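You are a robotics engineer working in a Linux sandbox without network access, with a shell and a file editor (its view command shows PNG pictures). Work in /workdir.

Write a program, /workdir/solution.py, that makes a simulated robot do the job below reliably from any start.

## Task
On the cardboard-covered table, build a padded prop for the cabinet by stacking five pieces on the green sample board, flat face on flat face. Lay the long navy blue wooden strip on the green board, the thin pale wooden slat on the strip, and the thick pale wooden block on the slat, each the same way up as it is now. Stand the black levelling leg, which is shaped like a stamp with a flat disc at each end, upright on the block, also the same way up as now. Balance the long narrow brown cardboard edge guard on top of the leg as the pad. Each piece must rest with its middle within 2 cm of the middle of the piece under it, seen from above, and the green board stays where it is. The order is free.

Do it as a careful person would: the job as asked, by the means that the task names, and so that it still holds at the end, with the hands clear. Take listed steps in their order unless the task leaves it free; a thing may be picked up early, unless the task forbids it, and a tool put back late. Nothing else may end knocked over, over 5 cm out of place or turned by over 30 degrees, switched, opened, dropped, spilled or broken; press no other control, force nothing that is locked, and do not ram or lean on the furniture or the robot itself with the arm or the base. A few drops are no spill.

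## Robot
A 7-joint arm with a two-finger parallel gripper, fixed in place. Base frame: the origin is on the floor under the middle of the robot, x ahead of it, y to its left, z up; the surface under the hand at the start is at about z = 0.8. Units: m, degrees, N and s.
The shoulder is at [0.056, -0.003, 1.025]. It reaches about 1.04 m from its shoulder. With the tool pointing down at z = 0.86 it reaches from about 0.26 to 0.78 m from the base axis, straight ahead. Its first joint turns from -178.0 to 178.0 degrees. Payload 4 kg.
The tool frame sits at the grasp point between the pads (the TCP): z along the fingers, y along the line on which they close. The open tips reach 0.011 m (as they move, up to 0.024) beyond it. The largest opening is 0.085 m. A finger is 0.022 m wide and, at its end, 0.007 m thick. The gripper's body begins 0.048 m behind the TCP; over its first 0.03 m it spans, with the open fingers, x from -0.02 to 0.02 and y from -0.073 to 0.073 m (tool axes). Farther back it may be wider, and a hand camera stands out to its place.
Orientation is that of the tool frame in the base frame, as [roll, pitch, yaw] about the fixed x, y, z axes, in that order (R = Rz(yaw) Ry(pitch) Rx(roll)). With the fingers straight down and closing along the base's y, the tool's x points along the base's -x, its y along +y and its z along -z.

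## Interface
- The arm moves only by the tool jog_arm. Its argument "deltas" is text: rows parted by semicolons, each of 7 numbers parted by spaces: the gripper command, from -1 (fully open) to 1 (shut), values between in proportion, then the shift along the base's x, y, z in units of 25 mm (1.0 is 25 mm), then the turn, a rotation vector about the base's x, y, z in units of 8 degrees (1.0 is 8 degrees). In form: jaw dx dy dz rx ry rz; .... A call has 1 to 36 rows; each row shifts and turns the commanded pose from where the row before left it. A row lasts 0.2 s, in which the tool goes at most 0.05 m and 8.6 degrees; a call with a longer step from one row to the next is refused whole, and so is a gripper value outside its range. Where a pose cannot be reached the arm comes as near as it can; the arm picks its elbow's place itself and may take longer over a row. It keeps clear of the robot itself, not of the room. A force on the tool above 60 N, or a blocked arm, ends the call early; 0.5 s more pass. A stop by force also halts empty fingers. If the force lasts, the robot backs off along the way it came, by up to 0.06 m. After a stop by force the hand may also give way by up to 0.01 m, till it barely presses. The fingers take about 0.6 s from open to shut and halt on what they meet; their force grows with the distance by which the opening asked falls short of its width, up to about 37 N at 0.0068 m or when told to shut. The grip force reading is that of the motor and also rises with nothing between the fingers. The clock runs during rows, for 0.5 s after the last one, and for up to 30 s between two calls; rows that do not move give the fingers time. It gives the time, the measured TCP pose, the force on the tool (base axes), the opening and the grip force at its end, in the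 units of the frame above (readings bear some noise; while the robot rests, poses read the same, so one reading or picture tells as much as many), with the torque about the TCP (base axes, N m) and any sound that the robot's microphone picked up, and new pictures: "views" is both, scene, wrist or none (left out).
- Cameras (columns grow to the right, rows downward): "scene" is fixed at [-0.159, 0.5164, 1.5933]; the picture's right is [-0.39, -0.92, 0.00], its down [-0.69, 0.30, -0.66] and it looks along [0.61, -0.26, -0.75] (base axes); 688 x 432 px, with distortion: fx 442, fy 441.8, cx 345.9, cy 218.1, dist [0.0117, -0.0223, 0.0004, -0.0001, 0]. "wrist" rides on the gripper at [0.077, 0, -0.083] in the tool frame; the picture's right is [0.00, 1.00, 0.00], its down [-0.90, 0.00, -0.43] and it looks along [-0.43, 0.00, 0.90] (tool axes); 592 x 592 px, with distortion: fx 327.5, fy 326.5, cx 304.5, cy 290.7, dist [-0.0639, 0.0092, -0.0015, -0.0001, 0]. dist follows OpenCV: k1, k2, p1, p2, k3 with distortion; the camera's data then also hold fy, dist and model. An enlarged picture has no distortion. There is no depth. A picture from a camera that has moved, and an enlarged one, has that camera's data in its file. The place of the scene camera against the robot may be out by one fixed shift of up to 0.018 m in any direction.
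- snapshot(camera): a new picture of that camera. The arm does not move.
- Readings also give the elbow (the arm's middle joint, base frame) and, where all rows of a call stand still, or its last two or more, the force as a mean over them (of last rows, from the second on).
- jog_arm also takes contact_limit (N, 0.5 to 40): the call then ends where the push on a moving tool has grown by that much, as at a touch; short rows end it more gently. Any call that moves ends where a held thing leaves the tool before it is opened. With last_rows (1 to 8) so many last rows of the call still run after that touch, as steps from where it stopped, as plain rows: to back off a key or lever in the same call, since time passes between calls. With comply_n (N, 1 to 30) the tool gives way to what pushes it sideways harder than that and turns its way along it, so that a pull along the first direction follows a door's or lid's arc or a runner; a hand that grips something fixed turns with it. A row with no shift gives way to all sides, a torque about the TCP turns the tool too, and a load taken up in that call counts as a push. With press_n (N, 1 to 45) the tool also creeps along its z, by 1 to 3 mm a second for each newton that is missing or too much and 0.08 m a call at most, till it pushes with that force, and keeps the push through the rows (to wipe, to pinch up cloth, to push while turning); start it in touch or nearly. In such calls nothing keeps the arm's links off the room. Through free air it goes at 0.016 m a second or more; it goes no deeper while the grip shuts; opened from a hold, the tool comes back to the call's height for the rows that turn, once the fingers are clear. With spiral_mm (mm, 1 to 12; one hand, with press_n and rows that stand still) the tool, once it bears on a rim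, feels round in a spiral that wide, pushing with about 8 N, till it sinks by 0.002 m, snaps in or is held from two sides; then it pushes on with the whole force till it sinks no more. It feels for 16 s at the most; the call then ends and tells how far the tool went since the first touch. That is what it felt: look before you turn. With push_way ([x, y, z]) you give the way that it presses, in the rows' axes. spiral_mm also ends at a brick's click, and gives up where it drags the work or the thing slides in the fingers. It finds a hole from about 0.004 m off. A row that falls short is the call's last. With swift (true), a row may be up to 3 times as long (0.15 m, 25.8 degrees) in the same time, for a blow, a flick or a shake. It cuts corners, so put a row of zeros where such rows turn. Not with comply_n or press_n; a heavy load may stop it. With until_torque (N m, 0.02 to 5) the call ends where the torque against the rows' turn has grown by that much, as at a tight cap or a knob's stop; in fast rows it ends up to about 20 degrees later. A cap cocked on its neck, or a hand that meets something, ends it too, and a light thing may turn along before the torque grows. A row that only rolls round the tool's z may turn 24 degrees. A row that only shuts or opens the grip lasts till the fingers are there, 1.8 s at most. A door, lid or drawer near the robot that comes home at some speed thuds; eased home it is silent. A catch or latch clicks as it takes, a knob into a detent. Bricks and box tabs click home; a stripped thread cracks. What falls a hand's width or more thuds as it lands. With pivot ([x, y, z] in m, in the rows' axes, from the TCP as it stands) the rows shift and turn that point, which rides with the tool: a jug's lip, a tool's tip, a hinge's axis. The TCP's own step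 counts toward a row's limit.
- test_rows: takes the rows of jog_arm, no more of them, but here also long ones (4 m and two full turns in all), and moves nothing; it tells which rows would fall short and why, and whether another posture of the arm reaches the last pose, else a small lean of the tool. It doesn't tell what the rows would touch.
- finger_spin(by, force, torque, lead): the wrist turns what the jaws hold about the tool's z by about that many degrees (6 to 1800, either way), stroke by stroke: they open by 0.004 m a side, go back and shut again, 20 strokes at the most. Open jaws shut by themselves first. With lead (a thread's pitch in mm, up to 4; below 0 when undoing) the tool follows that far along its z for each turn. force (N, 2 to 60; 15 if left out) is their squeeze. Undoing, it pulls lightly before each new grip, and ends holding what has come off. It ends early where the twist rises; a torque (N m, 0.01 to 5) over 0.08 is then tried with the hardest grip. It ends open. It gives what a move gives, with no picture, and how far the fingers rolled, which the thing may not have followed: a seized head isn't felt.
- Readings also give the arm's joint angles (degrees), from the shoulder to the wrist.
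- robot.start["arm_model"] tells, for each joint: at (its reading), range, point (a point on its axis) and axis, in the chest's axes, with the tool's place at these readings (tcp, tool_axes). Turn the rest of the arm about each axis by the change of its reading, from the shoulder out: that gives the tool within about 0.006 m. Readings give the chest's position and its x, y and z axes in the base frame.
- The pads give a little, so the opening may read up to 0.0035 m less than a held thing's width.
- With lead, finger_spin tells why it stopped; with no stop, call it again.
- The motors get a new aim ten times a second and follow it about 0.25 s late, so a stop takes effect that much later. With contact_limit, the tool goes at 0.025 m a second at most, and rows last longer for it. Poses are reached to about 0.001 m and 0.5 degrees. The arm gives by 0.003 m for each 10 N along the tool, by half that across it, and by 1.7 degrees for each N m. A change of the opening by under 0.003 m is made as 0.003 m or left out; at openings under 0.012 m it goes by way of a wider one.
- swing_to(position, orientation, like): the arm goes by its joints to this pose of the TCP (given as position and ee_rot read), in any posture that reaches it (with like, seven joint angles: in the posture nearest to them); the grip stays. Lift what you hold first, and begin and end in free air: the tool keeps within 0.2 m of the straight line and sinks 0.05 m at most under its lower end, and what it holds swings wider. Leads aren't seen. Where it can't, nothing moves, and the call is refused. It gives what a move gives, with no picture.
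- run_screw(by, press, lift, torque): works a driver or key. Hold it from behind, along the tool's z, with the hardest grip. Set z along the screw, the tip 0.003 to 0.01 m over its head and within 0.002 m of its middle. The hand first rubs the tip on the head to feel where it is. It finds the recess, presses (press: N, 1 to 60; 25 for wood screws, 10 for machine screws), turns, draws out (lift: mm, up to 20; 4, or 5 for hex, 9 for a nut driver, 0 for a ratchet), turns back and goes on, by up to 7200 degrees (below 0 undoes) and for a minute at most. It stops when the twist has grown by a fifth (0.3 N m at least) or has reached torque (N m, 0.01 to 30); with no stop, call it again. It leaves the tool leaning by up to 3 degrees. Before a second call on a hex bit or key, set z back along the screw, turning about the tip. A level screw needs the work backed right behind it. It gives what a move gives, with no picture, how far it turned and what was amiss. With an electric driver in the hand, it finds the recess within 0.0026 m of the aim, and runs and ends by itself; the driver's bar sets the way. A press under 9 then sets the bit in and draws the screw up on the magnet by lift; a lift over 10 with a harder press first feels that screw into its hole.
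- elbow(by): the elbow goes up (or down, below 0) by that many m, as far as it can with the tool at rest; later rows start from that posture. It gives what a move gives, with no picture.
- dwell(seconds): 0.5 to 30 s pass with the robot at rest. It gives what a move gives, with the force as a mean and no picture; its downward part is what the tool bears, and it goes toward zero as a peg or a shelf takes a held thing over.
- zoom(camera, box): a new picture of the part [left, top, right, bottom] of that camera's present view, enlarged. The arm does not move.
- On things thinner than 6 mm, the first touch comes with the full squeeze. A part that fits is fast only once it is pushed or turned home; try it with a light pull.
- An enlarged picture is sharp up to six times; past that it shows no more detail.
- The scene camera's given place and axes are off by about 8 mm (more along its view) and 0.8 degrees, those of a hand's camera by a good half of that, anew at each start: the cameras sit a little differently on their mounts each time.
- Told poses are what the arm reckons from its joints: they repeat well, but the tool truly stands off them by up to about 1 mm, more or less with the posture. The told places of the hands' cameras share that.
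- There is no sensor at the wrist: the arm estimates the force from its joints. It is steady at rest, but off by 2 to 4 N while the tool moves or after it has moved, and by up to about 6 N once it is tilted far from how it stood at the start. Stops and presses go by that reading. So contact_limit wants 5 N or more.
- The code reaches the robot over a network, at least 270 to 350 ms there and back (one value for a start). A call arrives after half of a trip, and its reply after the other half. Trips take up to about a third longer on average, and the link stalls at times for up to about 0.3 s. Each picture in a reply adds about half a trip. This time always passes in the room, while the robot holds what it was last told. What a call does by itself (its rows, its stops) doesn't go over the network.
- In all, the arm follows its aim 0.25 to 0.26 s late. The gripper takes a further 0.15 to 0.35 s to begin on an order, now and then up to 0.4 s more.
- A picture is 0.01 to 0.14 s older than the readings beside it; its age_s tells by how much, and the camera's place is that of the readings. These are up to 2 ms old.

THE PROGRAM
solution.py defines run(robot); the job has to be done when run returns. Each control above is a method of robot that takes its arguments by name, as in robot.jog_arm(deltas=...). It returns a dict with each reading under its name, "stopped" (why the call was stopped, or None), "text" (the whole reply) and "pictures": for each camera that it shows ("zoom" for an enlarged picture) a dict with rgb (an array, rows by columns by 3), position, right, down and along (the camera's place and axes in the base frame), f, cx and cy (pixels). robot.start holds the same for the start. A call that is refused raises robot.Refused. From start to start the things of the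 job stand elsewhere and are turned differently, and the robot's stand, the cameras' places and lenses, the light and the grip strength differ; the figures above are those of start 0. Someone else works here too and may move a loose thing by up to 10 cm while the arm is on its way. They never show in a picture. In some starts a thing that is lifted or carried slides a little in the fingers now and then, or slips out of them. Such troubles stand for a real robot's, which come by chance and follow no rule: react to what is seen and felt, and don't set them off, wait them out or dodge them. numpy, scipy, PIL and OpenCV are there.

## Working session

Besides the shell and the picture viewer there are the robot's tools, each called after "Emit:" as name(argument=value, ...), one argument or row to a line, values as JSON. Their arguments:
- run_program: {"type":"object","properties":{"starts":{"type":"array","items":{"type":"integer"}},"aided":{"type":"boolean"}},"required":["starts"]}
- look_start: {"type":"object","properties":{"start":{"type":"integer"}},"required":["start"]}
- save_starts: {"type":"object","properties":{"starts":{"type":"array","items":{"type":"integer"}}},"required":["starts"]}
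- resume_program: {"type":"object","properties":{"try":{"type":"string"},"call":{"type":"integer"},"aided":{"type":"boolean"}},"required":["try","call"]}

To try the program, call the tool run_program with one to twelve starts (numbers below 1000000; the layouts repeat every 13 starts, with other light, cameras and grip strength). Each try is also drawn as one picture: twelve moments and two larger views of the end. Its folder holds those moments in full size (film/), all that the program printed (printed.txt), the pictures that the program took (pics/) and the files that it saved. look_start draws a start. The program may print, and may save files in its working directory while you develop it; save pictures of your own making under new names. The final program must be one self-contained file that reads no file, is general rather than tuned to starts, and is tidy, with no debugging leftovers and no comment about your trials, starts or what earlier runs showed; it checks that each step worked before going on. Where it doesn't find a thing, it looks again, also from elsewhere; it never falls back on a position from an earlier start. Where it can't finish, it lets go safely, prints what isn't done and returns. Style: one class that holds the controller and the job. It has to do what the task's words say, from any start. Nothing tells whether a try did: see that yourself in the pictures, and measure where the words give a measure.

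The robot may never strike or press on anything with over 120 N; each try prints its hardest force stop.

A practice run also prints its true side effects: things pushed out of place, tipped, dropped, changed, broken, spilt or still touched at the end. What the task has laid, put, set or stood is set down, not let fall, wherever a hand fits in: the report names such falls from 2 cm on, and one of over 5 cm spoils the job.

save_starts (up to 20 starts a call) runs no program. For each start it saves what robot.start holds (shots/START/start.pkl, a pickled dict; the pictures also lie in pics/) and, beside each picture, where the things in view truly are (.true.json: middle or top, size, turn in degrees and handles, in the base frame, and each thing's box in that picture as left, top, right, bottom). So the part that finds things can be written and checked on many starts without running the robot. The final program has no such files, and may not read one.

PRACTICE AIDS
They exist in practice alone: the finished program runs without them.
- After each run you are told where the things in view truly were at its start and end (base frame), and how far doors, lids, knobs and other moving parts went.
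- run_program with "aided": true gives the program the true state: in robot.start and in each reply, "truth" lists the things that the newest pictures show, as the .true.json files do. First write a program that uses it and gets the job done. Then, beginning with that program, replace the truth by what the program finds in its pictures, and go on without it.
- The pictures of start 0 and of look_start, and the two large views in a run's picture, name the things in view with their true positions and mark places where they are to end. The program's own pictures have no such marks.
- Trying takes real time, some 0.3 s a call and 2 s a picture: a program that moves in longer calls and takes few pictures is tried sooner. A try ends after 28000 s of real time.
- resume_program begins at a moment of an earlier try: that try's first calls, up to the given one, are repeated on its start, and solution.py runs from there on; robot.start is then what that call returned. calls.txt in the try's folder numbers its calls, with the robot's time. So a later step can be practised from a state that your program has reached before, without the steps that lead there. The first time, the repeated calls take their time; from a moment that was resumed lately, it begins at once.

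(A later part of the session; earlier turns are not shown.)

```bash
cd /workdir && ls && wc -l src/*.py && cat build.sh && cat src/f_job.py
```

```text
aided1.py
ba.py
build.sh
cal.pkl
cal2.pkl
cam.py
cs.py
data.py
dbg_tail.py
kin.py
mont.py
off.py
ov.py
pics
prep.py
runs
shots
sol.py
solution.py
src
start0
t1.py
t2.py
t3.py
t4.py
t5.py
t6.py
t7.py
tr.py
v
  259 src/a_geom.py
  122 src/b_view.py
  152 src/c_fit.py
   44 src/d_room.py
   57 src/e_arm.py
  589 src/f_job.py
 1223 total
cd /workdir && cat src/[a-z]_*.py > sol.py && cat sol.py dbg_tail.py > solution.py

# ---------------------------------------------------------------- the job

class PropBuilder:
    """Drives the robot and builds the stack. A step that fails raises RuntimeError."""

    HOVER = 0.1  # the hand comes to a grip, and leaves it, along its own axis from this far
    # Views round the table: bearing, radius, height, yaw against the bearing, lean.
    SWEEP = [(0, 0.42, 1.18, 150, -5), (20, 0.46, 1.18, 90, 10), (25, 0.5, 1.2, 0, 22),
             (0, 0.5, 1.22, 0, 25), (-25, 0.5, 1.2, 0, 22), (-20, 0.46, 1.18, -90, 10)]

    def __init__(self, robot):
        self.robot = robot
        self.reading = robot.start
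        self.arm = make_arm(robot.start)
        self.jaw = -1.0
        self.mount, self.tint, self.level = np.eye(4), np.zeros(2), 0.8
        self.bearing = None  # of the middle of the work
        self.room = None
        self.at = {}  # pose of each piece, as last seen
        self.held = None  # name, width, pose in the tool's frame and origin of the held piece

    # ---- moving

    @property
    def tool(self):
        axes = Rotation.from_euler("xyz", self.reading["ee_rot"], degrees=True).as_matrix()
        return pose(axes, self.reading["position"])

    def jog(self, poses, look=False, **options):
        """Runs through the poses, one a row; tells whether a stop cut that short."""
        rows = []
        for a, b in zip([self.tool] + poses, poses):
            swing = np.degrees(rotation_vector(b[:3, :3] @ a[:3, :3].T))
            rows.append(" ".join(f"{v:.4f}" for v in (self.jaw, *(b - a)[:3, 3] / 0.025, *swing / 8)))
        while rows:
            batch, rows = rows[:36], rows[36:]
            if look and not rows:
                options["views"] = "wrist"
            self.reading = self.robot.jog_arm(deltas=";".join(batch), **options)
            self.check_hold()
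            if self.reading["stopped"]:
                return True
        return False

    def move(self, target, look=False):
        """Goes straight to a pose through free air; with `look`, returns the view there."""
        if self.jog(path(self.tool, target, 0.04, ease=True) + [target], look):
            raise RuntimeError(f"the arm was stopped: {self.reading['stopped']}")
        if np.linalg.norm((self.tool - target)[:3, 3]) > 0.012:
            raise RuntimeError("the arm fell short of its aim")
        return self.view() if look else None

    def set_opening(self, opening, look=False):
        self.jaw = float(np.clip(1 - 2 * opening / FULL_OPENING, -1, 1))
        self.jog([self.tool] * 2, look)

    def check_hold(self):
        if self.held and self.reading["grip_width"] < self.held.width - 0.01 or (
                self.held and "left the tool" in (self.reading["stopped"] or "")):
            name, self.held = self.held.name, None
            del self.at[name]
            raise RuntimeError(f"the {name} slipped out of the fingers")

    def polar(self, bearing, radius, height):
        return np.r_[self.arm.pivots[0, :2] + radius * direction(bearing)[:2], height]

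    def bearing_of(self, place):
        """Bearing and radius of a place, from the arm's first joint."""
        offset = place[:2] - self.arm.pivots[0, :2]
        return heading(offset), np.linalg.norm(offset)

    def staging(self, tool):
        """The pose high over the table from which the hand comes down to `tool`."""
        bearing, radius = self.bearing_of(tool[:3, 3])
        if tool[2, 2] > -0.6:
            return pose(tool[:3, :3], self.polar(bearing, np.clip(radius, 0.45, 0.55), 1.13))
        return pose(tool_axes(heading(tool[:3, 1]) + 90, 0),
                    self.polar(bearing, np.clip(radius, 0.38, 0.47), 1.14))

    def rise(self):
        """Draws the hand up from between the things on the table."""
        if self.tool[2, 3] < 1.12:
            self.jog(path(self.tool, self.staging(self.tool), 0.04, ease=True))

    def swing(self, target):
        """Goes to a pose high over the table, into the posture with the elbow up."""
        self.rise()
        joints = posture(self.arm, target)
        if joints is not None:
            try:
                self.reading = self.robot.swing_to(
                    position=target[:3, 3].tolist(), like=np.degrees(joints).tolist(),
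                    orientation=Rotation.from_matrix(target[:3, :3]).as_euler("xyz", True).tolist())
                return
            except self.robot.Refused:
                pass
        self.move(target)

    # ---- looking

    def view(self, reading=None):
        reading = reading or self.reading
        axes = Rotation.from_euler("xyz", reading["ee_rot"], degrees=True).as_matrix()
        view = make_view(reading["pictures"]["wrist"], pose(axes, reading["position"]),
                         reading["grip_width"], self.mount)
        balance(view, self.tint)
        return view

    def tour(self, stations):
        """Takes a picture at each station and returns the readings."""
        poses = [pose(tool_axes(bearing + yaw, lean), self.polar(bearing, radius, height))
                 for bearing, radius, height, yaw, lean in stations]
        self.swing(poses[0])
        self.jaw = -1.0
        readings = []
        for target in poses:
            if not self.jog(path(self.tool, target, 0.045, ease=True) + [target] * 2, look=True):
                readings.append(self.reading)
        return readings

    def sweep(self, bearing):
        return self.tour([(bearing + station[0], *station[1:]) for station in self.SWEEP])

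    def survey(self):
        """Calibrates the hand camera, finds all pieces and maps what else is on the table."""
        scene = self.robot.start["pictures"]["scene"]
        aim, _ = self.bearing_of(on_level(scene["position"], scene["along"], self.level))
        self.bearing, readings = aim, []
        for offset in (50, -50, 100, -100, 0):
            latest = self.sweep(self.bearing)
            readings += latest
            views = [self.view(reading) for reading in readings]
            calibration = calibrate(views[-12:], self.level)
            if calibration:
                self.mount, self.level = calibration
                self.tint = table_tint(views)
                views = [self.view(reading) for reading in readings]
                self.review(views[-len(latest):])
            swept, self.bearing = self.bearing, aim + offset
            if len(self.at) > 1:
                self.bearing, _ = self.bearing_of(np.mean([f[:3, 3] for f in self.at.values()], 0))
            if len(self.at) == len(ORDER) and abs(wrap(self.bearing - swept)) < 15:
                break
            if len(self.at) < len(ORDER) and abs(wrap(self.bearing - swept)) < 10:
                self.bearing += offset / 3
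        self.require_all()
        self.room = map_room(views, self.level, self.at)

    def take_stock(self, place):
        """Looks at a place from three sides, and farther afield if a piece is missing."""
        bearing, radius = self.bearing_of(place)
        station = np.clip(radius - 0.12, 0.37, 0.5)
        lean = np.clip(np.degrees(np.arctan2(radius - station - 0.06, 0.45)) + 14, 5, 32)
        readings = self.tour([(bearing + a, station, 1.19, -a, lean) for a in (20, 0, -20)])
        self.review([self.view(reading) for reading in readings])
        for offset in (0, 30, -30):
            if len(self.at) < len(ORDER):
                self.review([self.view(reading) for reading in self.sweep(self.bearing + offset)])
        self.require_all()

    def require_all(self):
        missing = [name for name in ORDER if name not in self.at]
        if missing:
            raise LookupError("not found: " + ", ".join(missing))

    def others(self, *names):
        return {name: frame for name, frame in self.at.items() if name not in names}

    def measure(self, name, guess, views, height=0.0015, tilt=0.4, reach=0.014):
        """Fits a piece that is at rest."""
        spin = 0.01 if name == "leg" and guess[2, 2] > 0.7 else 20
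        return fit(name, guess, views, self.others(name), (0.05, 0.05, height, tilt, tilt, spin), reach)

    def review(self, views):
        """Measures the pieces again, from the top down, and searches for those that moved."""
        doubted = {}
        for name in sorted(self.at, key=lambda name: -self.at[name][2, 3]):
            found = self.measure(name, self.at[name], views)
            if found.match > 0.65 and found.support > 3:
                self.at[name] = found.frame
            elif found.visible > 6 and not self.load_on(name):
                doubted[name] = self.at.pop(name)
        for name in ORDER * 2:
            if name not in self.at:
                self.search(name, views, [doubted[name]] if name in doubted else [])

    def search(self, name, views, guesses):
        """Looks for a piece on the table and on the others, upright or fallen over."""
        stances = [np.eye(3)] + {"leg": [turn("y", 93.6)],
                                 "block": [turn("x", 90), turn("y", 90)]}.get(name, [])
        middle = self.polar(self.bearing, 0.55, 0)
        floors = [(self.level + 0.002, middle, 0.6)]
        floors += [(top(other, frame), frame[:3, 3], 0.08) for other, frame in self.at.items()
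                   if ORDER.index(other) < ORDER.index(name)]
        fits = [self.measure(name, guess, views, 0.003) for guess in guesses]
        for axes, floor in product(stances, floors):
            for guess in candidates(name, views, axes, *floor):
                guesses.append(guess)
                fits.append(self.measure(name, guess, views, 0.003))
            if any(found.match > 0.8 and self.plausible(name, found) for found in fits):
                break
        else:
            fits += [self.measure(name, guess, views, 0.02, 12, 0.025) for guess in guesses]
        fits = [found for found in fits if self.plausible(name, found)]
        if fits:
            self.at[name] = max(fits, key=lambda found: found.match).frame

    def plausible(self, name, found):
        """A good fit that sinks neither into the table nor into another piece."""
        points = to_outer(found.frame, PIECES[name].points)
        return (found.match > 0.62 and found.support > 5 and points[:, 2].min() > self.level - 0.008
                and self.piece_distance(points, self.others(name)) > -0.006)

    # ---- what lies where

    @staticmethod
    def piece_distance(points, pieces):
        return min((distance_to(PIECES[name].parts, to_inner(frame, points)).min()
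                    for name, frame in pieces.items()), default=1.0)

    def load_on(self, name):
        """The pieces that lie on this one, and on those."""
        load = []
        for other, frame in self.others(name).items():
            if frame[2, 3] > self.at[name][2, 3] + 0.008 and self.piece_distance(
                    to_outer(frame, PIECES[other].points), {name: self.at[name]}) < 0.005:
                load += [other] + self.load_on(other)
        return load

    def seated(self, name, tolerance):
        """Whether a piece lies flat and centred on the one that belongs under it."""
        below = ORDER[ORDER.index(name) - 1]
        if name not in self.at or below not in self.at:
            return False
        frame = self.at[name]
        return (gap(frame, self.at[below]) < tolerance and frame[2, 2] > 0.995
                and abs(bottom(name, frame) - top(below, self.at[below])) < 0.008)

    def next_piece(self):
        """The lowest piece that is not in its place; one that bears others gets more leeway."""
        for name in ORDER[1:]:
            if not self.seated(name, 0.016 if self.load_on(name) else 0.01):
                return name
        return None

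    # ---- planning

    def clearance(self, tool, opening, pieces, floor, leeway):
        """Least distance of the hand from anything; fingertips may come close to `floor`."""
        tips, body = (to_outer(tool, points) for points in hand_points(opening))
        higher = {name: frame for name, frame in pieces.items() if top(name, frame) > floor + 0.003}
        return min(self.piece_distance(tips, higher), self.piece_distance(body, pieces),
                   room_distance(self.room, np.vstack([tips, body])).min() + leeway,
                   body[:, 2].min() - self.level, tips[:, 2].min() - self.level + 0.03)

    def follow(self, joints, poses, pieces):
        """Traces poses with the arm model: the last joint angles and a cost, or None."""
        least = 90
        for tool in poses:
            joints = solve(self.arm, joints, tool, 6)
            if joints is None:
                return None
            least = min(least, slack(self.arm, joints))
            pivots = forward(self.arm, joints)[1]
            forearm = np.linspace(pivots[3], pivots[5], 6)
            if least < 4 or min(self.piece_distance(forearm, pieces),
                                pivots[5, 2] - self.level) < 0.08:
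                return None
        return joints, 3 * max(0, 1 - least / 22) ** 2

    @staticmethod
    def crowding(distance):
        """Cost of passing something at this distance."""
        return 4 * max(0, 1 - distance / 0.03) ** 2 if distance > 0.005 else np.inf

    def plan_picks(self, name, pieces, leeway):
        """The grips that the hand can reach without touching anything else."""
        frame, picks = self.at[name], []
        for tool, width, cost in grips(name, frame):
            opening = FULL_OPENING if name == "leg" else min(FULL_OPENING, width + 0.026)
            hover, staging = backed(tool, self.HOVER), self.staging(tool)
            poses = path(staging, hover, 0.04) + path(hover, tool, 0.025)
            joints = posture(self.arm, staging)
            traced = joints is not None and self.follow(joints, poses, pieces)
            if traced:
                cost += traced[1] + self.crowding(min(
                    self.clearance(p, opening, pieces, bottom(name, frame), leeway) for p in poses))
                if np.isfinite(cost):
                    picks.append(SimpleNamespace(
                        grip=np.linalg.inv(frame) @ tool, width=width, opening=opening,
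                        staging=staging, joints=traced[0], cost=cost))
        return sorted(picks, key=lambda pick: pick.cost)

    def plan_carry(self, name, pick, target, pieces, leeway):
        """The lowest clear way from a grip to a target: the TCP's height and a cost, or None."""
        start, end = self.at[name] @ pick.grip, target @ pick.grip
        load = to_inner(pick.grip, PIECES[name].points)
        for lift in (0.03, 0.05, 0.075, 0.1, 0.135, 0.18, 0.24):
            height = max(start[2, 3], end[2, 3]) + lift
            lifted, above = (shifted(p, UP * (height - p[2, 3])) for p in (start, end))
            across = path(lifted, above, 0.03)
            points = np.vstack([to_outer(p, load) for p in across])
            if min(self.piece_distance(points, pieces), points[:, 2].min() - self.level,
                   room_distance(self.room, points).min() + leeway + 0.012) < 0.022:
                continue
            poses = path(start, lifted, 0.03) + across + path(above, end, 0.03)
            floor = max(bottom(name, self.at[name]), bottom(name, target))
            if min(self.clearance(p, pick.width, pieces, floor, leeway) for p in poses) < 0.005:
                continue
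            traced = self.follow(pick.joints, poses + path(end, backed(end, self.HOVER), 0.03), pieces)
            return traced and (height, traced[1] + 5 * lift)
        return None

    def plan(self, name, targets, pieces, leeway=0.005):
        """The best grip, target and way between them, among these other pieces, or None."""
        options = []
        for pick, (target, cost) in product(self.plan_picks(name, pieces, leeway)[:10], targets):
            start, end = self.at[name] @ pick.grip, target @ pick.grip
            wrist = np.linalg.norm(backed(end, 0.31)[:3, 3] - self.arm.pivots[1])
            if 0.27 < wrist < 0.72 and end[2, 2] < -0.1:
                turning = np.linalg.norm(rotation_vector(end[:3, :3] @ start[:3, :3].T))
                options.append((pick.cost + cost + 0.25 * turning + 20 * max(0, 0.36 - wrist),
                                pick, target))
        best = None
        for cost, pick, target in sorted(options, key=lambda option: option[0])[:120]:
            if best and cost + 0.3 > best.cost:
                break
            cost += self.crowding(min(
                self.clearance(backed(target @ pick.grip, back), pick.opening, pieces,
                               bottom(name, target), leeway) for back in (0, 0.05, self.HOVER)))
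            carry = cost < (best.cost if best else np.inf) and self.plan_carry(
                name, pick, target, pieces, leeway)
            if carry and not (best and best.cost < cost + carry[1]):
                best = SimpleNamespace(pick=pick, target=target, height=carry[0], cost=cost + carry[1])
        return best

    def finger_room(self, name, frame, pieces):
        """How far a piece at this pose stays from lying pieces, and from where the fingers
        will have to go to pick them up, seen from above."""
        least = 1.0
        for other, place in pieces.items():
            points = PIECES[other].points
            if ORDER.index(other) > ORDER.index(name) and other != "leg":
                reach = PIECES[other].size[1] / 2 + 0.04
                points = np.vstack([points, [(x, y, 0) for x in (-0.015, 0.015) for y in (-reach, reach)]])
            points = to_outer(place, points)
            points[:, 2] = frame[2, 3]
            least = min(least, self.piece_distance(points, {name: frame}))
        return least

    def stack_targets(self, name, pieces):
        """Poses on top of the stack, those in line with the piece below first."""
        rank = ORDER.index(name)
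        below = self.at[ORDER[rank - 1]]
        loose = {other: frame for other, frame in pieces.items() if ORDER.index(other) > rank}
        targets = []
        for angle in range(0, 360, 15):
            target = resting(name, turn("z", heading(below[:3, 0]) + angle), below[:3, 3],
                             top(ORDER[rank - 1], below))
            cost = 0.0
            if name not in ("leg", "guard"):
                cost = (angle % 180 > 0) + abs(direction(angle)[1]) + self.crowding(
                    self.finger_room(name, target, loose) + 0.002)
            if np.isfinite(cost):
                targets.append((target, cost))
        return targets

    def parking_targets(self, name, stance):
        """Roomy poses on plain table, within the area that the pieces covered at first."""
        pieces, board = self.others(name), self.at["board"]
        targets = []
        for bearing, radius in product(np.arange(-40, 41, 4) + self.bearing, np.arange(0.38, 0.66, 0.03)):
            place = self.polar(bearing, radius, 0)
            if cv2.pointPolygonTest(self.room.area, tuple(place[:2]), True) < 0.0:
                continue
            for yaw in range(0, 180, 30):
                target = resting(name, turn("z", bearing + yaw) @ stance, place, self.level)
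                points = to_outer(target, PIECES[name].points)
                free = min(self.finger_room(name, target, pieces), room_distance(self.room, points).min(),
                           np.linalg.norm((points - board[:3, 3])[:, :2], axis=1).min() - 0.085)
                cells = np.round((points - self.room.origin)[:, :2] / self.room.cell).astype(int)
                marked = (self.room.plain[tuple(cells.T)] < 0.005).mean()
                if free > 0.012:
                    targets.append((target, 4 * max(0, 1 - free / 0.07) ** 2 + 4 * marked
                                    + gap(target, self.at[name])))
        targets = sorted(targets, key=lambda target: target[1])[:18]
        return targets + [(pose(turn("z", 180) @ t[:3, :3], t[:3, 3]), cost) for t, cost in targets]

    def plan_stacking(self, name, pieces, leeway=0.005):
        return self.plan(name, self.stack_targets(name, pieces), pieces, leeway)

    def plan_parking(self, name, stance=None):
        """A way to put a piece aside, standing as it belongs unless a stance is given."""
        stance = np.eye(3) if stance is None else stance
        return self.plan(name, self.parking_targets(name, stance), self.others(name))

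    def choose_step(self, name):
        """The next move that brings a piece nearer its place: which piece, and the plan."""
        rank = ORDER.index(name)
        load = set(self.load_on(ORDER[rank - 1]) + self.load_on(name)) - {name}
        if load:
            highest = max(load, key=lambda other: self.at[other][2, 3])
            return highest, self.plan_parking(highest)
        step = name, self.plan_stacking(name, self.others(name))
        least = step[1].cost if step[1] else np.inf
        for other in ORDER[rank + 1:]:
            unhindered = least > 2.5 and self.plan_stacking(name, self.others(name, other))
            parking = unhindered and unhindered.cost + 1.5 < least and self.plan_parking(other)
            if parking and unhindered.cost + 1.2 + parking.cost / 3 < least:
                step, least = (other, parking), unhindered.cost + 1.2 + parking.cost / 3
        return step if step[1] else (name, self.plan_stacking(name, self.others(name), 0.04))

    # ---- handling

    def pick(self, name, pick):
        """Closes in on a piece, measuring it on the way, and grips it."""
        self.swing(pick.staging)
        self.set_opening(pick.opening)
        near = 0.06 if name == "leg" else 0.04
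        for back in (self.HOVER, near, near, near):
            before = self.at[name]
            view = self.move(backed(before @ pick.grip, back), look=True)
            found = self.measure(name, before, [view])
            if found.match < 0.45 and found.visible > 2:
                raise RuntimeError(f"the {name} is not where it was")
            self.at[name] = found.frame
            if back == near and gap(before, found.frame) < 0.003:
                break
        grip = self.at[name] @ pick.grip
        self.move(backed(grip, near))
        self.jog(path(self.tool, grip, 0.004) + [grip], contact_limit=8)
        if np.linalg.norm((self.tool - grip)[:3, 3]) > 0.007:
            raise RuntimeError(f"the fingers met something on the way to the {name}")
        self.set_opening(0, look=True)
        in_hand = np.linalg.inv(self.tool) @ self.at[name]
        in_hand[1, 3] = 0
        if not -0.007 < self.reading["grip_width"] - pick.width < 0.004:
            raise RuntimeError(f"the grip on the {name} has the wrong width")
        self.held = SimpleNamespace(name=name, width=pick.width, pose=in_hand, origin=self.at[name],
                                    opening=pick.opening)
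        if not self.measure_held(self.view()):
            self.held = None
            raise RuntimeError(f"the {name} does not sit rightly in the fingers")

    def measure_held(self, view):
        """Updates the held piece's pose in the hand; false if the view contradicts it."""
        name, tool = self.held.name, self.tool
        for reach, slide, pivot in ((0.012, 0.006, 4), (0.025, 0.02, 15)):
            found = fit(name, tool @ self.held.pose, [view], {},
                        (slide, 0.001, slide, 0.7, pivot, 0.7), reach, tool[:3, :3])
            if found.match > 0.4 or found.visible < 2:
                self.held.pose = np.linalg.inv(tool) @ found.frame
                self.at[name] = found.frame
                return True
        return False

    def carry(self, plan, support):
        """Takes the held piece over its target and checks on the way that the support is
        still there. Returns the target as it then stands."""
        name, view, target = self.held.name, self.view(), plan.target
        end = target @ np.linalg.inv(self.held.pose)
        lifted, above = (shifted(p, UP * (plan.height - p[2, 3])) for p in (self.tool, end))
        self.move(lifted)
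        stops = [above]
        if support:
            stops = [p for p in path(lifted, above, 0.02)[:-1]
                     if self.shows(support, p, view)][-1:] + stops
            stops = stops[-1:] if self.shows(support, above, view) else stops
        for stop in stops:
            view = self.move(stop, look=True)
            if not self.measure_held(view):
                self.at[name] = self.tool @ self.held.pose
            if support and self.shows(support, self.tool, view):
                found = self.measure(support, self.at[support], [view])
                if found.overall < 0.3:
                    raise RuntimeError(f"the {support} is not where it was")
                if found.match > 0.7:
                    target = shifted(target, (found.frame - self.at[support])[:3, 3])
                    self.at[support] = found.frame
        return target

    def shows(self, name, tool, view):
        """Whether enough of a piece would show past the held one with the tool at this pose."""
        future = SimpleNamespace(**{**vars(view), "camera": tool @ np.linalg.inv(view.tool) @ view.camera})
        others = {**self.others(name), self.held.name: tool @ self.held.pose}
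        normals = outline(name, self.at[name], future, others)[1]
        return np.linalg.eigvalsh(normals[:, :2].T @ normals[:, :2]).min() > 8

    def set_down(self, target):
        """Lowers the held piece until it bears, lets go and backs away."""
        name, touched = self.held.name, np.inf
        for _ in range(4):
            rest = target @ np.linalg.inv(self.held.pose)
            self.move(shifted(rest, UP * np.clip(self.tool[2, 3] - rest[2, 3], 0.012, 0.025)))
            close = shifted(rest, 0.008 * UP)
            stopped = self.jog(path(self.tool, close, 0.0025)
                               + path(close, shifted(rest, -0.009 * UP), 0.001), contact_limit=6)
            early = self.tool[2, 3] - rest[2, 3]
            if not stopped:
                raise RuntimeError(f"there is nothing under the {name}")
            if early < 0.003 or (early < 0.009 and abs(self.tool[2, 3] - touched) < 0.002):
                break
            touched = self.tool[2, 3]
            self.measure_held(self.move(shifted(self.tool, 0.008 * UP), look=True))
        else:
            raise RuntimeError(f"something is in the way under the {name}")
        self.at[name] = target
        self.let_go()

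    def let_go(self):
        opening, self.held = self.held.opening, None
        self.set_opening(opening)

    def transfer(self, name, plan):
        """Moves a piece as planned and checks how it came to rest."""
        rank = ORDER.index(name)
        support = ORDER[rank - 1] if bottom(name, plan.target) > self.level + 0.006 else None
        self.pick(name, plan.pick)
        self.set_down(self.carry(plan, support))
        view = self.move(backed(self.tool, self.HOVER), look=True)
        found = self.measure(name, self.at[name], [view])
        if found.match < 0.4:
            raise RuntimeError(f"the {name} does not lie as it was put")
        self.at[name] = found.frame

    def withdraw(self, height):
        """After a failed step: puts a held piece back and draws the open hand away."""
        try:
            if self.held:
                origin = self.held.origin
                back = origin @ np.linalg.inv(self.held.pose)
                for tool in (self.tool, back):
                    self.move(shifted(tool, UP * (height - tool[2, 3])))
                self.set_down(origin)
        except RuntimeError as trouble:
            print(f"Putting back: {trouble}.")
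            if self.held:
                self.jog(path(self.tool, shifted(self.tool, UP * (self.level - self.tool[2, 3])), 0.002),
                         contact_limit=6)
                del self.at[self.held.name]
                self.let_go()
        if self.tool[2, 3] < 1.12:
            if self.jaw > 0.9:
                self.set_opening(FULL_OPENING)
            self.jog(path(self.tool, backed(self.tool, 0.07), 0.01))

    # ---- the whole job

    def build(self):
        self.survey()
        failures = 0
        while failures < 14:
            name = self.next_piece()
            if name is None:
                self.take_stock(self.at["board"][:3, 3])
                if self.next_piece() is None:
                    return
                failures += 1
                continue
            name, plan = self.choose_step(name)
            if plan is None:
                print(f"No clear way to move the {name}; looking again.")
                failures += 5
                self.take_stock(self.at[name][:3, 3])
                continue
            failures += 0.3
            try:
                self.transfer(name, plan)
            except RuntimeError as trouble:
                print(f"Looking again: {trouble}.")
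                failures += 1
                place = self.tool[:3, 3]
                self.withdraw(plan.height)
                self.take_stock(place)

    def run(self):
        try:
            self.build()
        except (LookupError, RuntimeError, self.robot.Refused) as trouble:
            print(f"Stopping: {trouble}.")
        self.rise()
        undone = [f"the {name} is not on the {below}" for below, name in zip(ORDER, ORDER[1:])
                  if not self.seated(name, 0.02)]
        print("Not done: " + "; ".join(undone) + "." if undone else "The prop is built.")


def run(robot):
    PropBuilder(robot).run()
```

```bash
cd /workdir && cat src/a_geom.py src/b_view.py
```

```text
"""Stacks strip, slat, block, levelling leg and edge guard on the green sample board.

The hand camera finds each piece by colour and measures it by fitting its known
outline. Grips and paths are chosen by reach and clearance, and every step is
checked by sight or touch before the next one begins.
"""
from functools import lru_cache
from itertools import product
from types import SimpleNamespace

import cv2
import numpy as np
from scipy import ndimage
from scipy.optimize import least_squares
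from scipy.spatial.transform import Rotation

UP = np.array([0.0, 0.0, 1.0])


# ---------------------------------------------------------------- poses (4 x 4)

def turn(axis, degrees):
    """Rotation matrix about the axis 'x', 'y' or 'z'."""
    return rotation(np.eye(3)["xyz".index(axis)] * np.radians(degrees))


def rotation(vector):
    return cv2.Rodrigues(np.asarray(vector, float))[0]


def rotation_vector(matrix):
    return Rotation.from_matrix(matrix).as_rotvec()


def pose(axes=np.eye(3), place=(0, 0, 0)):
    result = np.eye(4)
    result[:3, :3], result[:3, 3] = axes, place
    return result


def shifted(frame, shift):
    return pose(frame[:3, :3], frame[:3, 3] + shift)


def to_outer(frame, points):
    return points @ frame[:3, :3].T + frame[:3, 3]


def to_inner(frame, points):
    return (points - frame[:3, 3]) @ frame[:3, :3]


def unit(vectors):
    return vectors / (np.linalg.norm(vectors, axis=-1, keepdims=True) + 1e-12)


def wrap(degrees, period=360):
    return (degrees + period / 2) % period - period / 2


def heading(vector):
    return np.degrees(np.arctan2(vector[1], vector[0]))


def direction(degrees):
    return turn("z", degrees)[:, 0]


def gap(first, second):
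    """Distance between the origins of two poses, seen from above."""
    return np.linalg.norm(first[:2, 3] - second[:2, 3])


def between(start, end, shares):
    """Poses on the straight way from one pose to another."""
    swing = rotation_vector(end[:3, :3] @ start[:3, :3].T)
    return [pose(rotation(s * swing) @ start[:3, :3], start[:3, 3] + s * (end - start)[:3, 3])
            for s in shares]


def path(start, end, step, ease=False):
    """Poses from `start` (left out) to `end`, at most `step` and 7.5 degrees apart."""
    angle = np.degrees(np.linalg.norm(rotation_vector(end[:3, :3] @ start[:3, :3].T)))
    length = max(np.linalg.norm((end - start)[:3, 3]) / step, angle / 7.5)
    count = int(length * (1.5 if ease else 1)) + 1
    shares = np.arange(1, count + 1) / count
    return between(start, end, shares ** 2 * (3 - 2 * shares) if ease else shares)


def tool_axes(yaw, lean):
    """Fingers down, camera on the side `yaw`, fingertips leaning towards that side."""
    return turn("z", yaw) @ turn("y", -lean) @ np.diag([1.0, -1.0, -1.0])


# ---------------------------------------------------------------- solids

def prism(outline, low, high):
    """Convex upright prism: corners, face planes, and edges with their two faces."""
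    outline = np.asarray(outline, float)
    n = len(outline)
    side = np.roll(outline, -1, 0) - outline
    normals = np.vstack([unit(np.c_[side[:, 1], -side[:, 0], np.zeros(n)]), -UP, UP])
    corners = np.r_[np.c_[outline, np.full(n, low)], np.c_[outline, np.full(n, high)]]
    edges = []
    for i in range(n):
        j = (i + 1) % n
        edges += [(i, j, i, n), (n + i, n + j, i, n + 1), (j, n + j, i, j)]
    heights = corners @ normals.T
    on_face = heights > heights.max(0) - 1e-9
    return SimpleNamespace(corners=corners, normals=normals, offsets=heights.max(0),
                           middles=on_face.T @ corners / on_face.sum(0)[:, None],
                           edges=np.array(edges))


def box(x, y, z):
    (x0, x1), (y0, y1) = sorted(x), sorted(y)
    return prism([(x0, y0), (x1, y0), (x1, y1), (x0, y1)], *z)


def cylinder(radius, low, high):
    return prism([radius * direction(a)[:2] for a in range(0, 360, 20)], low, high)


def distance_to(parts, points):
    """Signed distance from a solid (a lower bound off its corners)."""
    return np.min([(points @ p.normals.T - p.offsets).max(-1) for p in parts], 0)


def first_hit(parts, origin, rays):
    """How many ray lengths from the origin each ray meets the solid (inf if never)."""
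    hit = np.full(len(rays), np.inf)
    for part in parts:
        rate = rays @ part.normals.T + 1e-12
        reach = (part.offsets - part.normals @ origin) / rate
        enter = np.where(rate < 0, reach, 0).max(1)
        leave = np.where(rate > 0, reach, np.inf).min(1)
        hit = np.where(enter < leave, np.minimum(hit, enter), hit)
    return hit


def edge_points(parts, step):
    """Points along all edges of a solid."""
    points = []
    for part in parts:
        for a, b in part.corners[part.edges[:, :2]]:
            points.append(np.linspace(a, b, int(np.linalg.norm(b - a) / step) + 2))
    return np.unique(np.vstack(points).round(4), axis=0)


def make_piece(size, colour, spread, parts=None, bare_faces=()):
    half = np.array(size) / 2
    parts = parts or [box(*zip(-half, half))]
    return SimpleNamespace(size=size, parts=parts, points=edge_points(parts, 0.015),
                           colour=np.array(colour), spread=np.array(spread),
                           bare_faces=list(bare_faces))


# From the bottom of the stack up. A piece's frame lies in its middle, x along it and
# z up. Colours are log brightness, log red/green and log blue/green against the table.
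PIECES = {
    "board": make_piece((0.12, 0.09, 0.012), (-0.5, -0.07, -0.135), (0.6, 0.045, 0.06)),
    "strip": make_piece((0.18, 0.076, 0.019), (-1.35, -0.1, 0.2), (0.5, 0.11, 0.14),
                        bare_faces=[1, 3]),
    "slat": make_piece((0.13, 0.06, 0.019), (-0.1, 0.10, -0.17), (0.65, 0.055, 0.08)),
    "block": make_piece((0.09, 0.044, 0.06), (-0.35, 0.165, -0.28), (0.7, 0.06, 0.08)),
    "leg": make_piece((0.072, 0.072, 0.102), (-1.35, 0.015, -0.01), (0.55, 0.07, 0.08), [
        cylinder(0.036, -0.051, -0.044), cylinder(0.017, -0.044, -0.001),
        cylinder(0.020, -0.001, 0.045), cylinder(0.030, 0.045, 0.051)]),
    "guard": make_piece((0.27, 0.028, 0.026), (-0.65, 0.28, -0.34), (0.7, 0.075, 0.11)),
}
ORDER = list(PIECES)


def bottom(name, frame):
    return to_outer(frame, PIECES[name].points)[:, 2].min()


def top(name, frame):
    return to_outer(frame, PIECES[name].points)[:, 2].max()


def resting(name, axes, place, level):
    """Pose of a piece with these axes that rests at `level` over `place`."""
    return pose(axes, (*place[:2], level - bottom(name, pose(axes))))


# ---------------------------------------------------------------- the hand

FULL_OPENING = 0.085


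def tip_reach(opening):
    """How far the fingertips stand beyond the TCP; the fingers move on an arc."""
    return np.sqrt(0.0571 ** 2 - (opening / 2 - 0.005) ** 2) - 0.032


def gripper(opening):
    """Fingers, knuckles, links and palm in the tool frame."""
    half, tip = opening / 2, tip_reach(opening)
    parts = [box((-0.02, 0.02), (-0.04, 0.04), (-0.1, -0.055))]
    for s in (1, -1):
        parts += [
            box((-0.011, 0.011), (s * half, s * (half + 0.008)), (tip - 0.04, tip)),
            box((-0.011, 0.011), (s * half, s * (half + 0.015)), (tip - 0.04, tip - 0.012)),
            box((-0.015, 0.015), (s * half, s * (half + 0.032)), (tip - 0.058, tip - 0.037)),
            box((-0.02, 0.02), (s * min(half, 0.03), s * 0.073), (-0.1, tip - 0.056))]
    return parts


WRIST_POINTS = edge_points([
    cylinder(0.046, -0.31, -0.095), box((-0.056, -0.03), (-0.017, 0.017), (-0.122, -0.082)),
    box((0.03, 0.097), (-0.02, 0.02), (-0.117, -0.083)),
    box((0.03, 0.078), (-0.046, 0.046), (-0.172, -0.132))], 0.025)


@lru_cache
def hand_points(opening):
    """Points on the fingertips, and on the rest of the hand."""
    points = np.vstack([edge_points(gripper(opening), 0.012), WRIST_POINTS])
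    tips = points[:, 2] > tip_reach(opening) - 0.03
    return points[tips], points[~tips]


def backed(tool, distance):
    return shifted(tool, -distance * tool[:3, 2])


def grips(name, frame):
    """Ways to hold a piece: the tool's pose, the width between the pads, and a cost."""
    middle, options = frame[:3, 3], []
    if name == "leg":
        axis = frame[:3, 2]
        if axis[2] > 0.7:
            ways = [(direction(heading(middle) + a), abs(a) / 45) for a in range(-75, 76, 15)]
            leans = [(66, 0), (58, 0), (74, 0)]
        else:
            ways = [(-UP, 0)]
            leans = [(lean, flip) for lean in (58, 66, 74, 80, 92, 104, 116) for flip in (0, 180)]
        for (way, cost), (lean, flip) in product(ways, leans):
            across = unit(np.cross(axis, way))
            axes = np.c_[np.cross(across, axis), across, axis] @ tool_axes(0, lean) @ turn("z", flip)
            options.append((backed(pose(axes, middle + 0.016 * axis), 0.006), 0.04,
                            cost + abs(lean - 66) / 20))
        return options
    size, upright = PIECES[name].size, np.abs(frame[2, :3]).argmax()
    down = -np.sign(frame[2, upright]) * frame[:3, upright]
    best_lean = 36 if name == "guard" else 0  # so that the camera sees the guard's far end
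    for closing, sign, lean in product(range(3), (1, -1), (0, 12, 24, 36, 45, -15, -30, -45)):
        if closing == upright or size[closing] > FULL_OPENING - 0.006:
            continue
        across = sign * frame[:3, closing]
        axes = np.c_[np.cross(across, down), across, down] @ turn("y", lean)
        cos, corner = np.cos(np.radians(lean)), 0.011 * abs(np.sin(np.radians(lean)))
        depth = min((size[upright] / 2 - 0.003 - corner) / cos,
                    0.034 - (size[upright] / 2 + corner / 2) / cos)
        options.append((backed(pose(axes, middle), tip_reach(size[closing]) - depth),
                        size[closing], abs(lean - best_lean) / 18))
    return options


# ---------------------------------------------------------------- pictures

def make_view(picture, tool, opening, mount):
    """A hand-camera picture with its camera model and a mask of what the hand hides."""
    lens = np.array([[picture["f"], 0, picture["cx"]],
                     [0, picture.get("fy", picture["f"]), picture["cy"]], [0, 0, 1.0]])
    told = pose(np.column_stack([picture[k] for k in ("right", "down", "along")]),
                picture["position"])
    light = np.log(cv2.GaussianBlur(picture["rgb"].astype(np.float32), (0, 0), 0.7) + 12)
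    red, green, blue = cv2.split(light)
    view = SimpleNamespace(
        rgb=picture["rgb"], raw=cv2.merge([green, red - green, blue - green]), colour=None,
        lens=lens, dist=np.array(picture.get("dist", np.zeros(5)), float),
        told=told, camera=told @ mount, tool=tool)
    rows, columns = green.shape
    coarse = np.stack(np.meshgrid(np.arange(1.5, columns, 4), np.arange(1.5, rows, 4)), -1)
    view.coarse_rays = rays_of(view, coarse.reshape(-1, 2)).reshape(*coarse.shape[:2], 3)
    view.free = 1 - covered(view, gripper(opening), tool, 5)
    return view


def rays_of(view, pixels):
    """Rays through pixels, in the camera's frame."""
    flat = cv2.undistortPoints(np.asarray(pixels, float)[:, None], view.lens, view.dist)[:, 0]
    return np.c_[flat, np.ones(len(flat))]


def project(view, points):
    """Pixels of points in the base frame; far outside the picture where not in view."""
    local = to_inner(view.camera, points)
    x, y = (local[..., i] / np.maximum(local[..., 2], 1e-6) for i in (0, 1))
    r2 = np.minimum(x * x + y * y, 3.0)
    k1, k2, p1, p2 = view.dist[:4]
    radial = 1 + r2 * (k1 + r2 * k2)
    u = x * radial + 2 * p1 * x * y + p2 * (r2 + 2 * x * x)
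    v = y * radial + 2 * p2 * x * y + p1 * (r2 + 2 * y * y)
    pixels = np.stack([u, v], -1) * view.lens[[0, 1], [0, 1]] + view.lens[:2, 2]
    pixels[r2 >= 3.0] = -1000
    return pixels


def sample(image, pixels):
    """The image at an array of pixels with two leading axes; zero outside."""
    return cv2.remap(image, pixels.astype(np.float32), None, cv2.INTER_LINEAR)


def covered(view, parts, frame, margin):
    """Mask of the pixels that a solid covers, widened by `margin` coarse cells."""
    camera = np.linalg.inv(frame) @ view.camera
    hit = first_hit(parts, camera[:3, 3], view.coarse_rays.reshape(-1, 3) @ camera[:3, :3].T)
    mask = np.isfinite(hit).reshape(view.coarse_rays.shape[:2]).astype(np.float32)
    mask = cv2.dilate(mask, np.ones((margin, margin), np.uint8))
    return cv2.resize(mask, view.rgb.shape[1::-1], interpolation=cv2.INTER_NEAREST)


def table_tint(views):
    """Tint of the light, as the commonest chroma among the bright pixels."""
    chroma = []
    for view in views:
        raw, free = view.raw[::4, ::4].reshape(-1, 3), view.free[::4, ::4].ravel() > 0
        raw = raw[free & (raw[:, 0] > 4.2) & (raw[:, 0] < 5.45)]
        chroma.append(raw[:, 1:])
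    chroma = np.vstack(chroma)
    counts, a, b = np.histogram2d(*chroma.T, 60, [(-0.3, 0.3)] * 2)
    i, j = np.unravel_index(ndimage.gaussian_filter(counts, 1).argmax(), counts.shape)
    return np.median(chroma[np.abs(chroma - (a[i], b[j])).max(1) < 0.04], 0)


def balance(view, tint):
    """Sets the view's colours against the table's brightness and tint."""
    raw = view.raw[::4, ::4][view.free[::4, ::4] > 0]
    grey = raw[(np.abs(raw[:, 1:] - tint).max(1) < 0.05) & (raw[:, 0] > 4.2), 0]
    white = np.percentile(grey, 60) if len(grey) > 300 else 5.0
    view.colour = view.raw - np.array([white, *tint], np.float32)


def likeness(name, colour):
    """From 0 to 1: how much colours look like the piece."""
    piece = PIECES[name]
    off = (((colour - piece.colour) / piece.spread) ** 2).sum(-1)
    return (1 / (1 + (off / 1.5) ** 3)).astype(np.float32)


def calibrate(views, level):
    """Error of the camera's mount, and the table's height, from marks seen twice."""
    sift, matcher = cv2.SIFT_create(1500, contrastThreshold=0.02), cv2.BFMatcher()
    marks, pairs = [], []
    for i, view in enumerate(views):
        keys, looks = sift.detectAndCompute(cv2.cvtColor(view.rgb, cv2.COLOR_RGB2GRAY),
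                                            view.free.astype(np.uint8))
        if len(keys) < 10:
            continue
        rays = rays_of(view, [key.pt for key in keys])
        spots = on_level(view.told[:3, 3], rays @ view.told[:3, :3].T, level)
        for j, rays_j, looks_j, spots_j in marks:
            near = (np.linalg.norm(spots[:, None] - spots_j, axis=2) < 0.04).astype(np.uint8)
            for m in matcher.knnMatch(looks, looks_j, 2, mask=near):
                if len(m) == 2 and m[0].distance < min(250, 0.7 * m[1].distance):
                    pairs.append((i, j, rays[m[0].queryIdx], rays_j[m[0].trainIdx]))
        marks.append((i, rays, looks, spots))
    if len(pairs) < 60:
        return None
    first, second, rays_first, rays_second = map(np.array, zip(*pairs))
    told = np.array([view.told for view in views])

    def misfit(x):
        cameras = told @ pose(rotation(x[3:6]), x[:3])
        a, b = (on_level(cameras[i, :3, 3], np.einsum("nij,nj->ni", cameras[i, :3, :3], rays), x[6])
                for i, rays in ((first, rays_first), (second, rays_second)))
        return np.r_[(a - b).ravel(), 0.1 * x[:3], 0.05 * x[3:6]]

    x = np.r_[np.zeros(6), level]
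    for scale in (0.006, 0.002, 0.001):
        x = least_squares(misfit, x, loss="cauchy", f_scale=scale, x_scale=0.01).x
    return pose(rotation(x[3:6]), x[:3]), x[6]


def on_level(origin, rays, level):
    """Where rays meet a level plane, as x and y."""
    return origin[..., :2] + rays[..., :2] * ((level - origin[..., 2:]) / rays[..., 2:])
```

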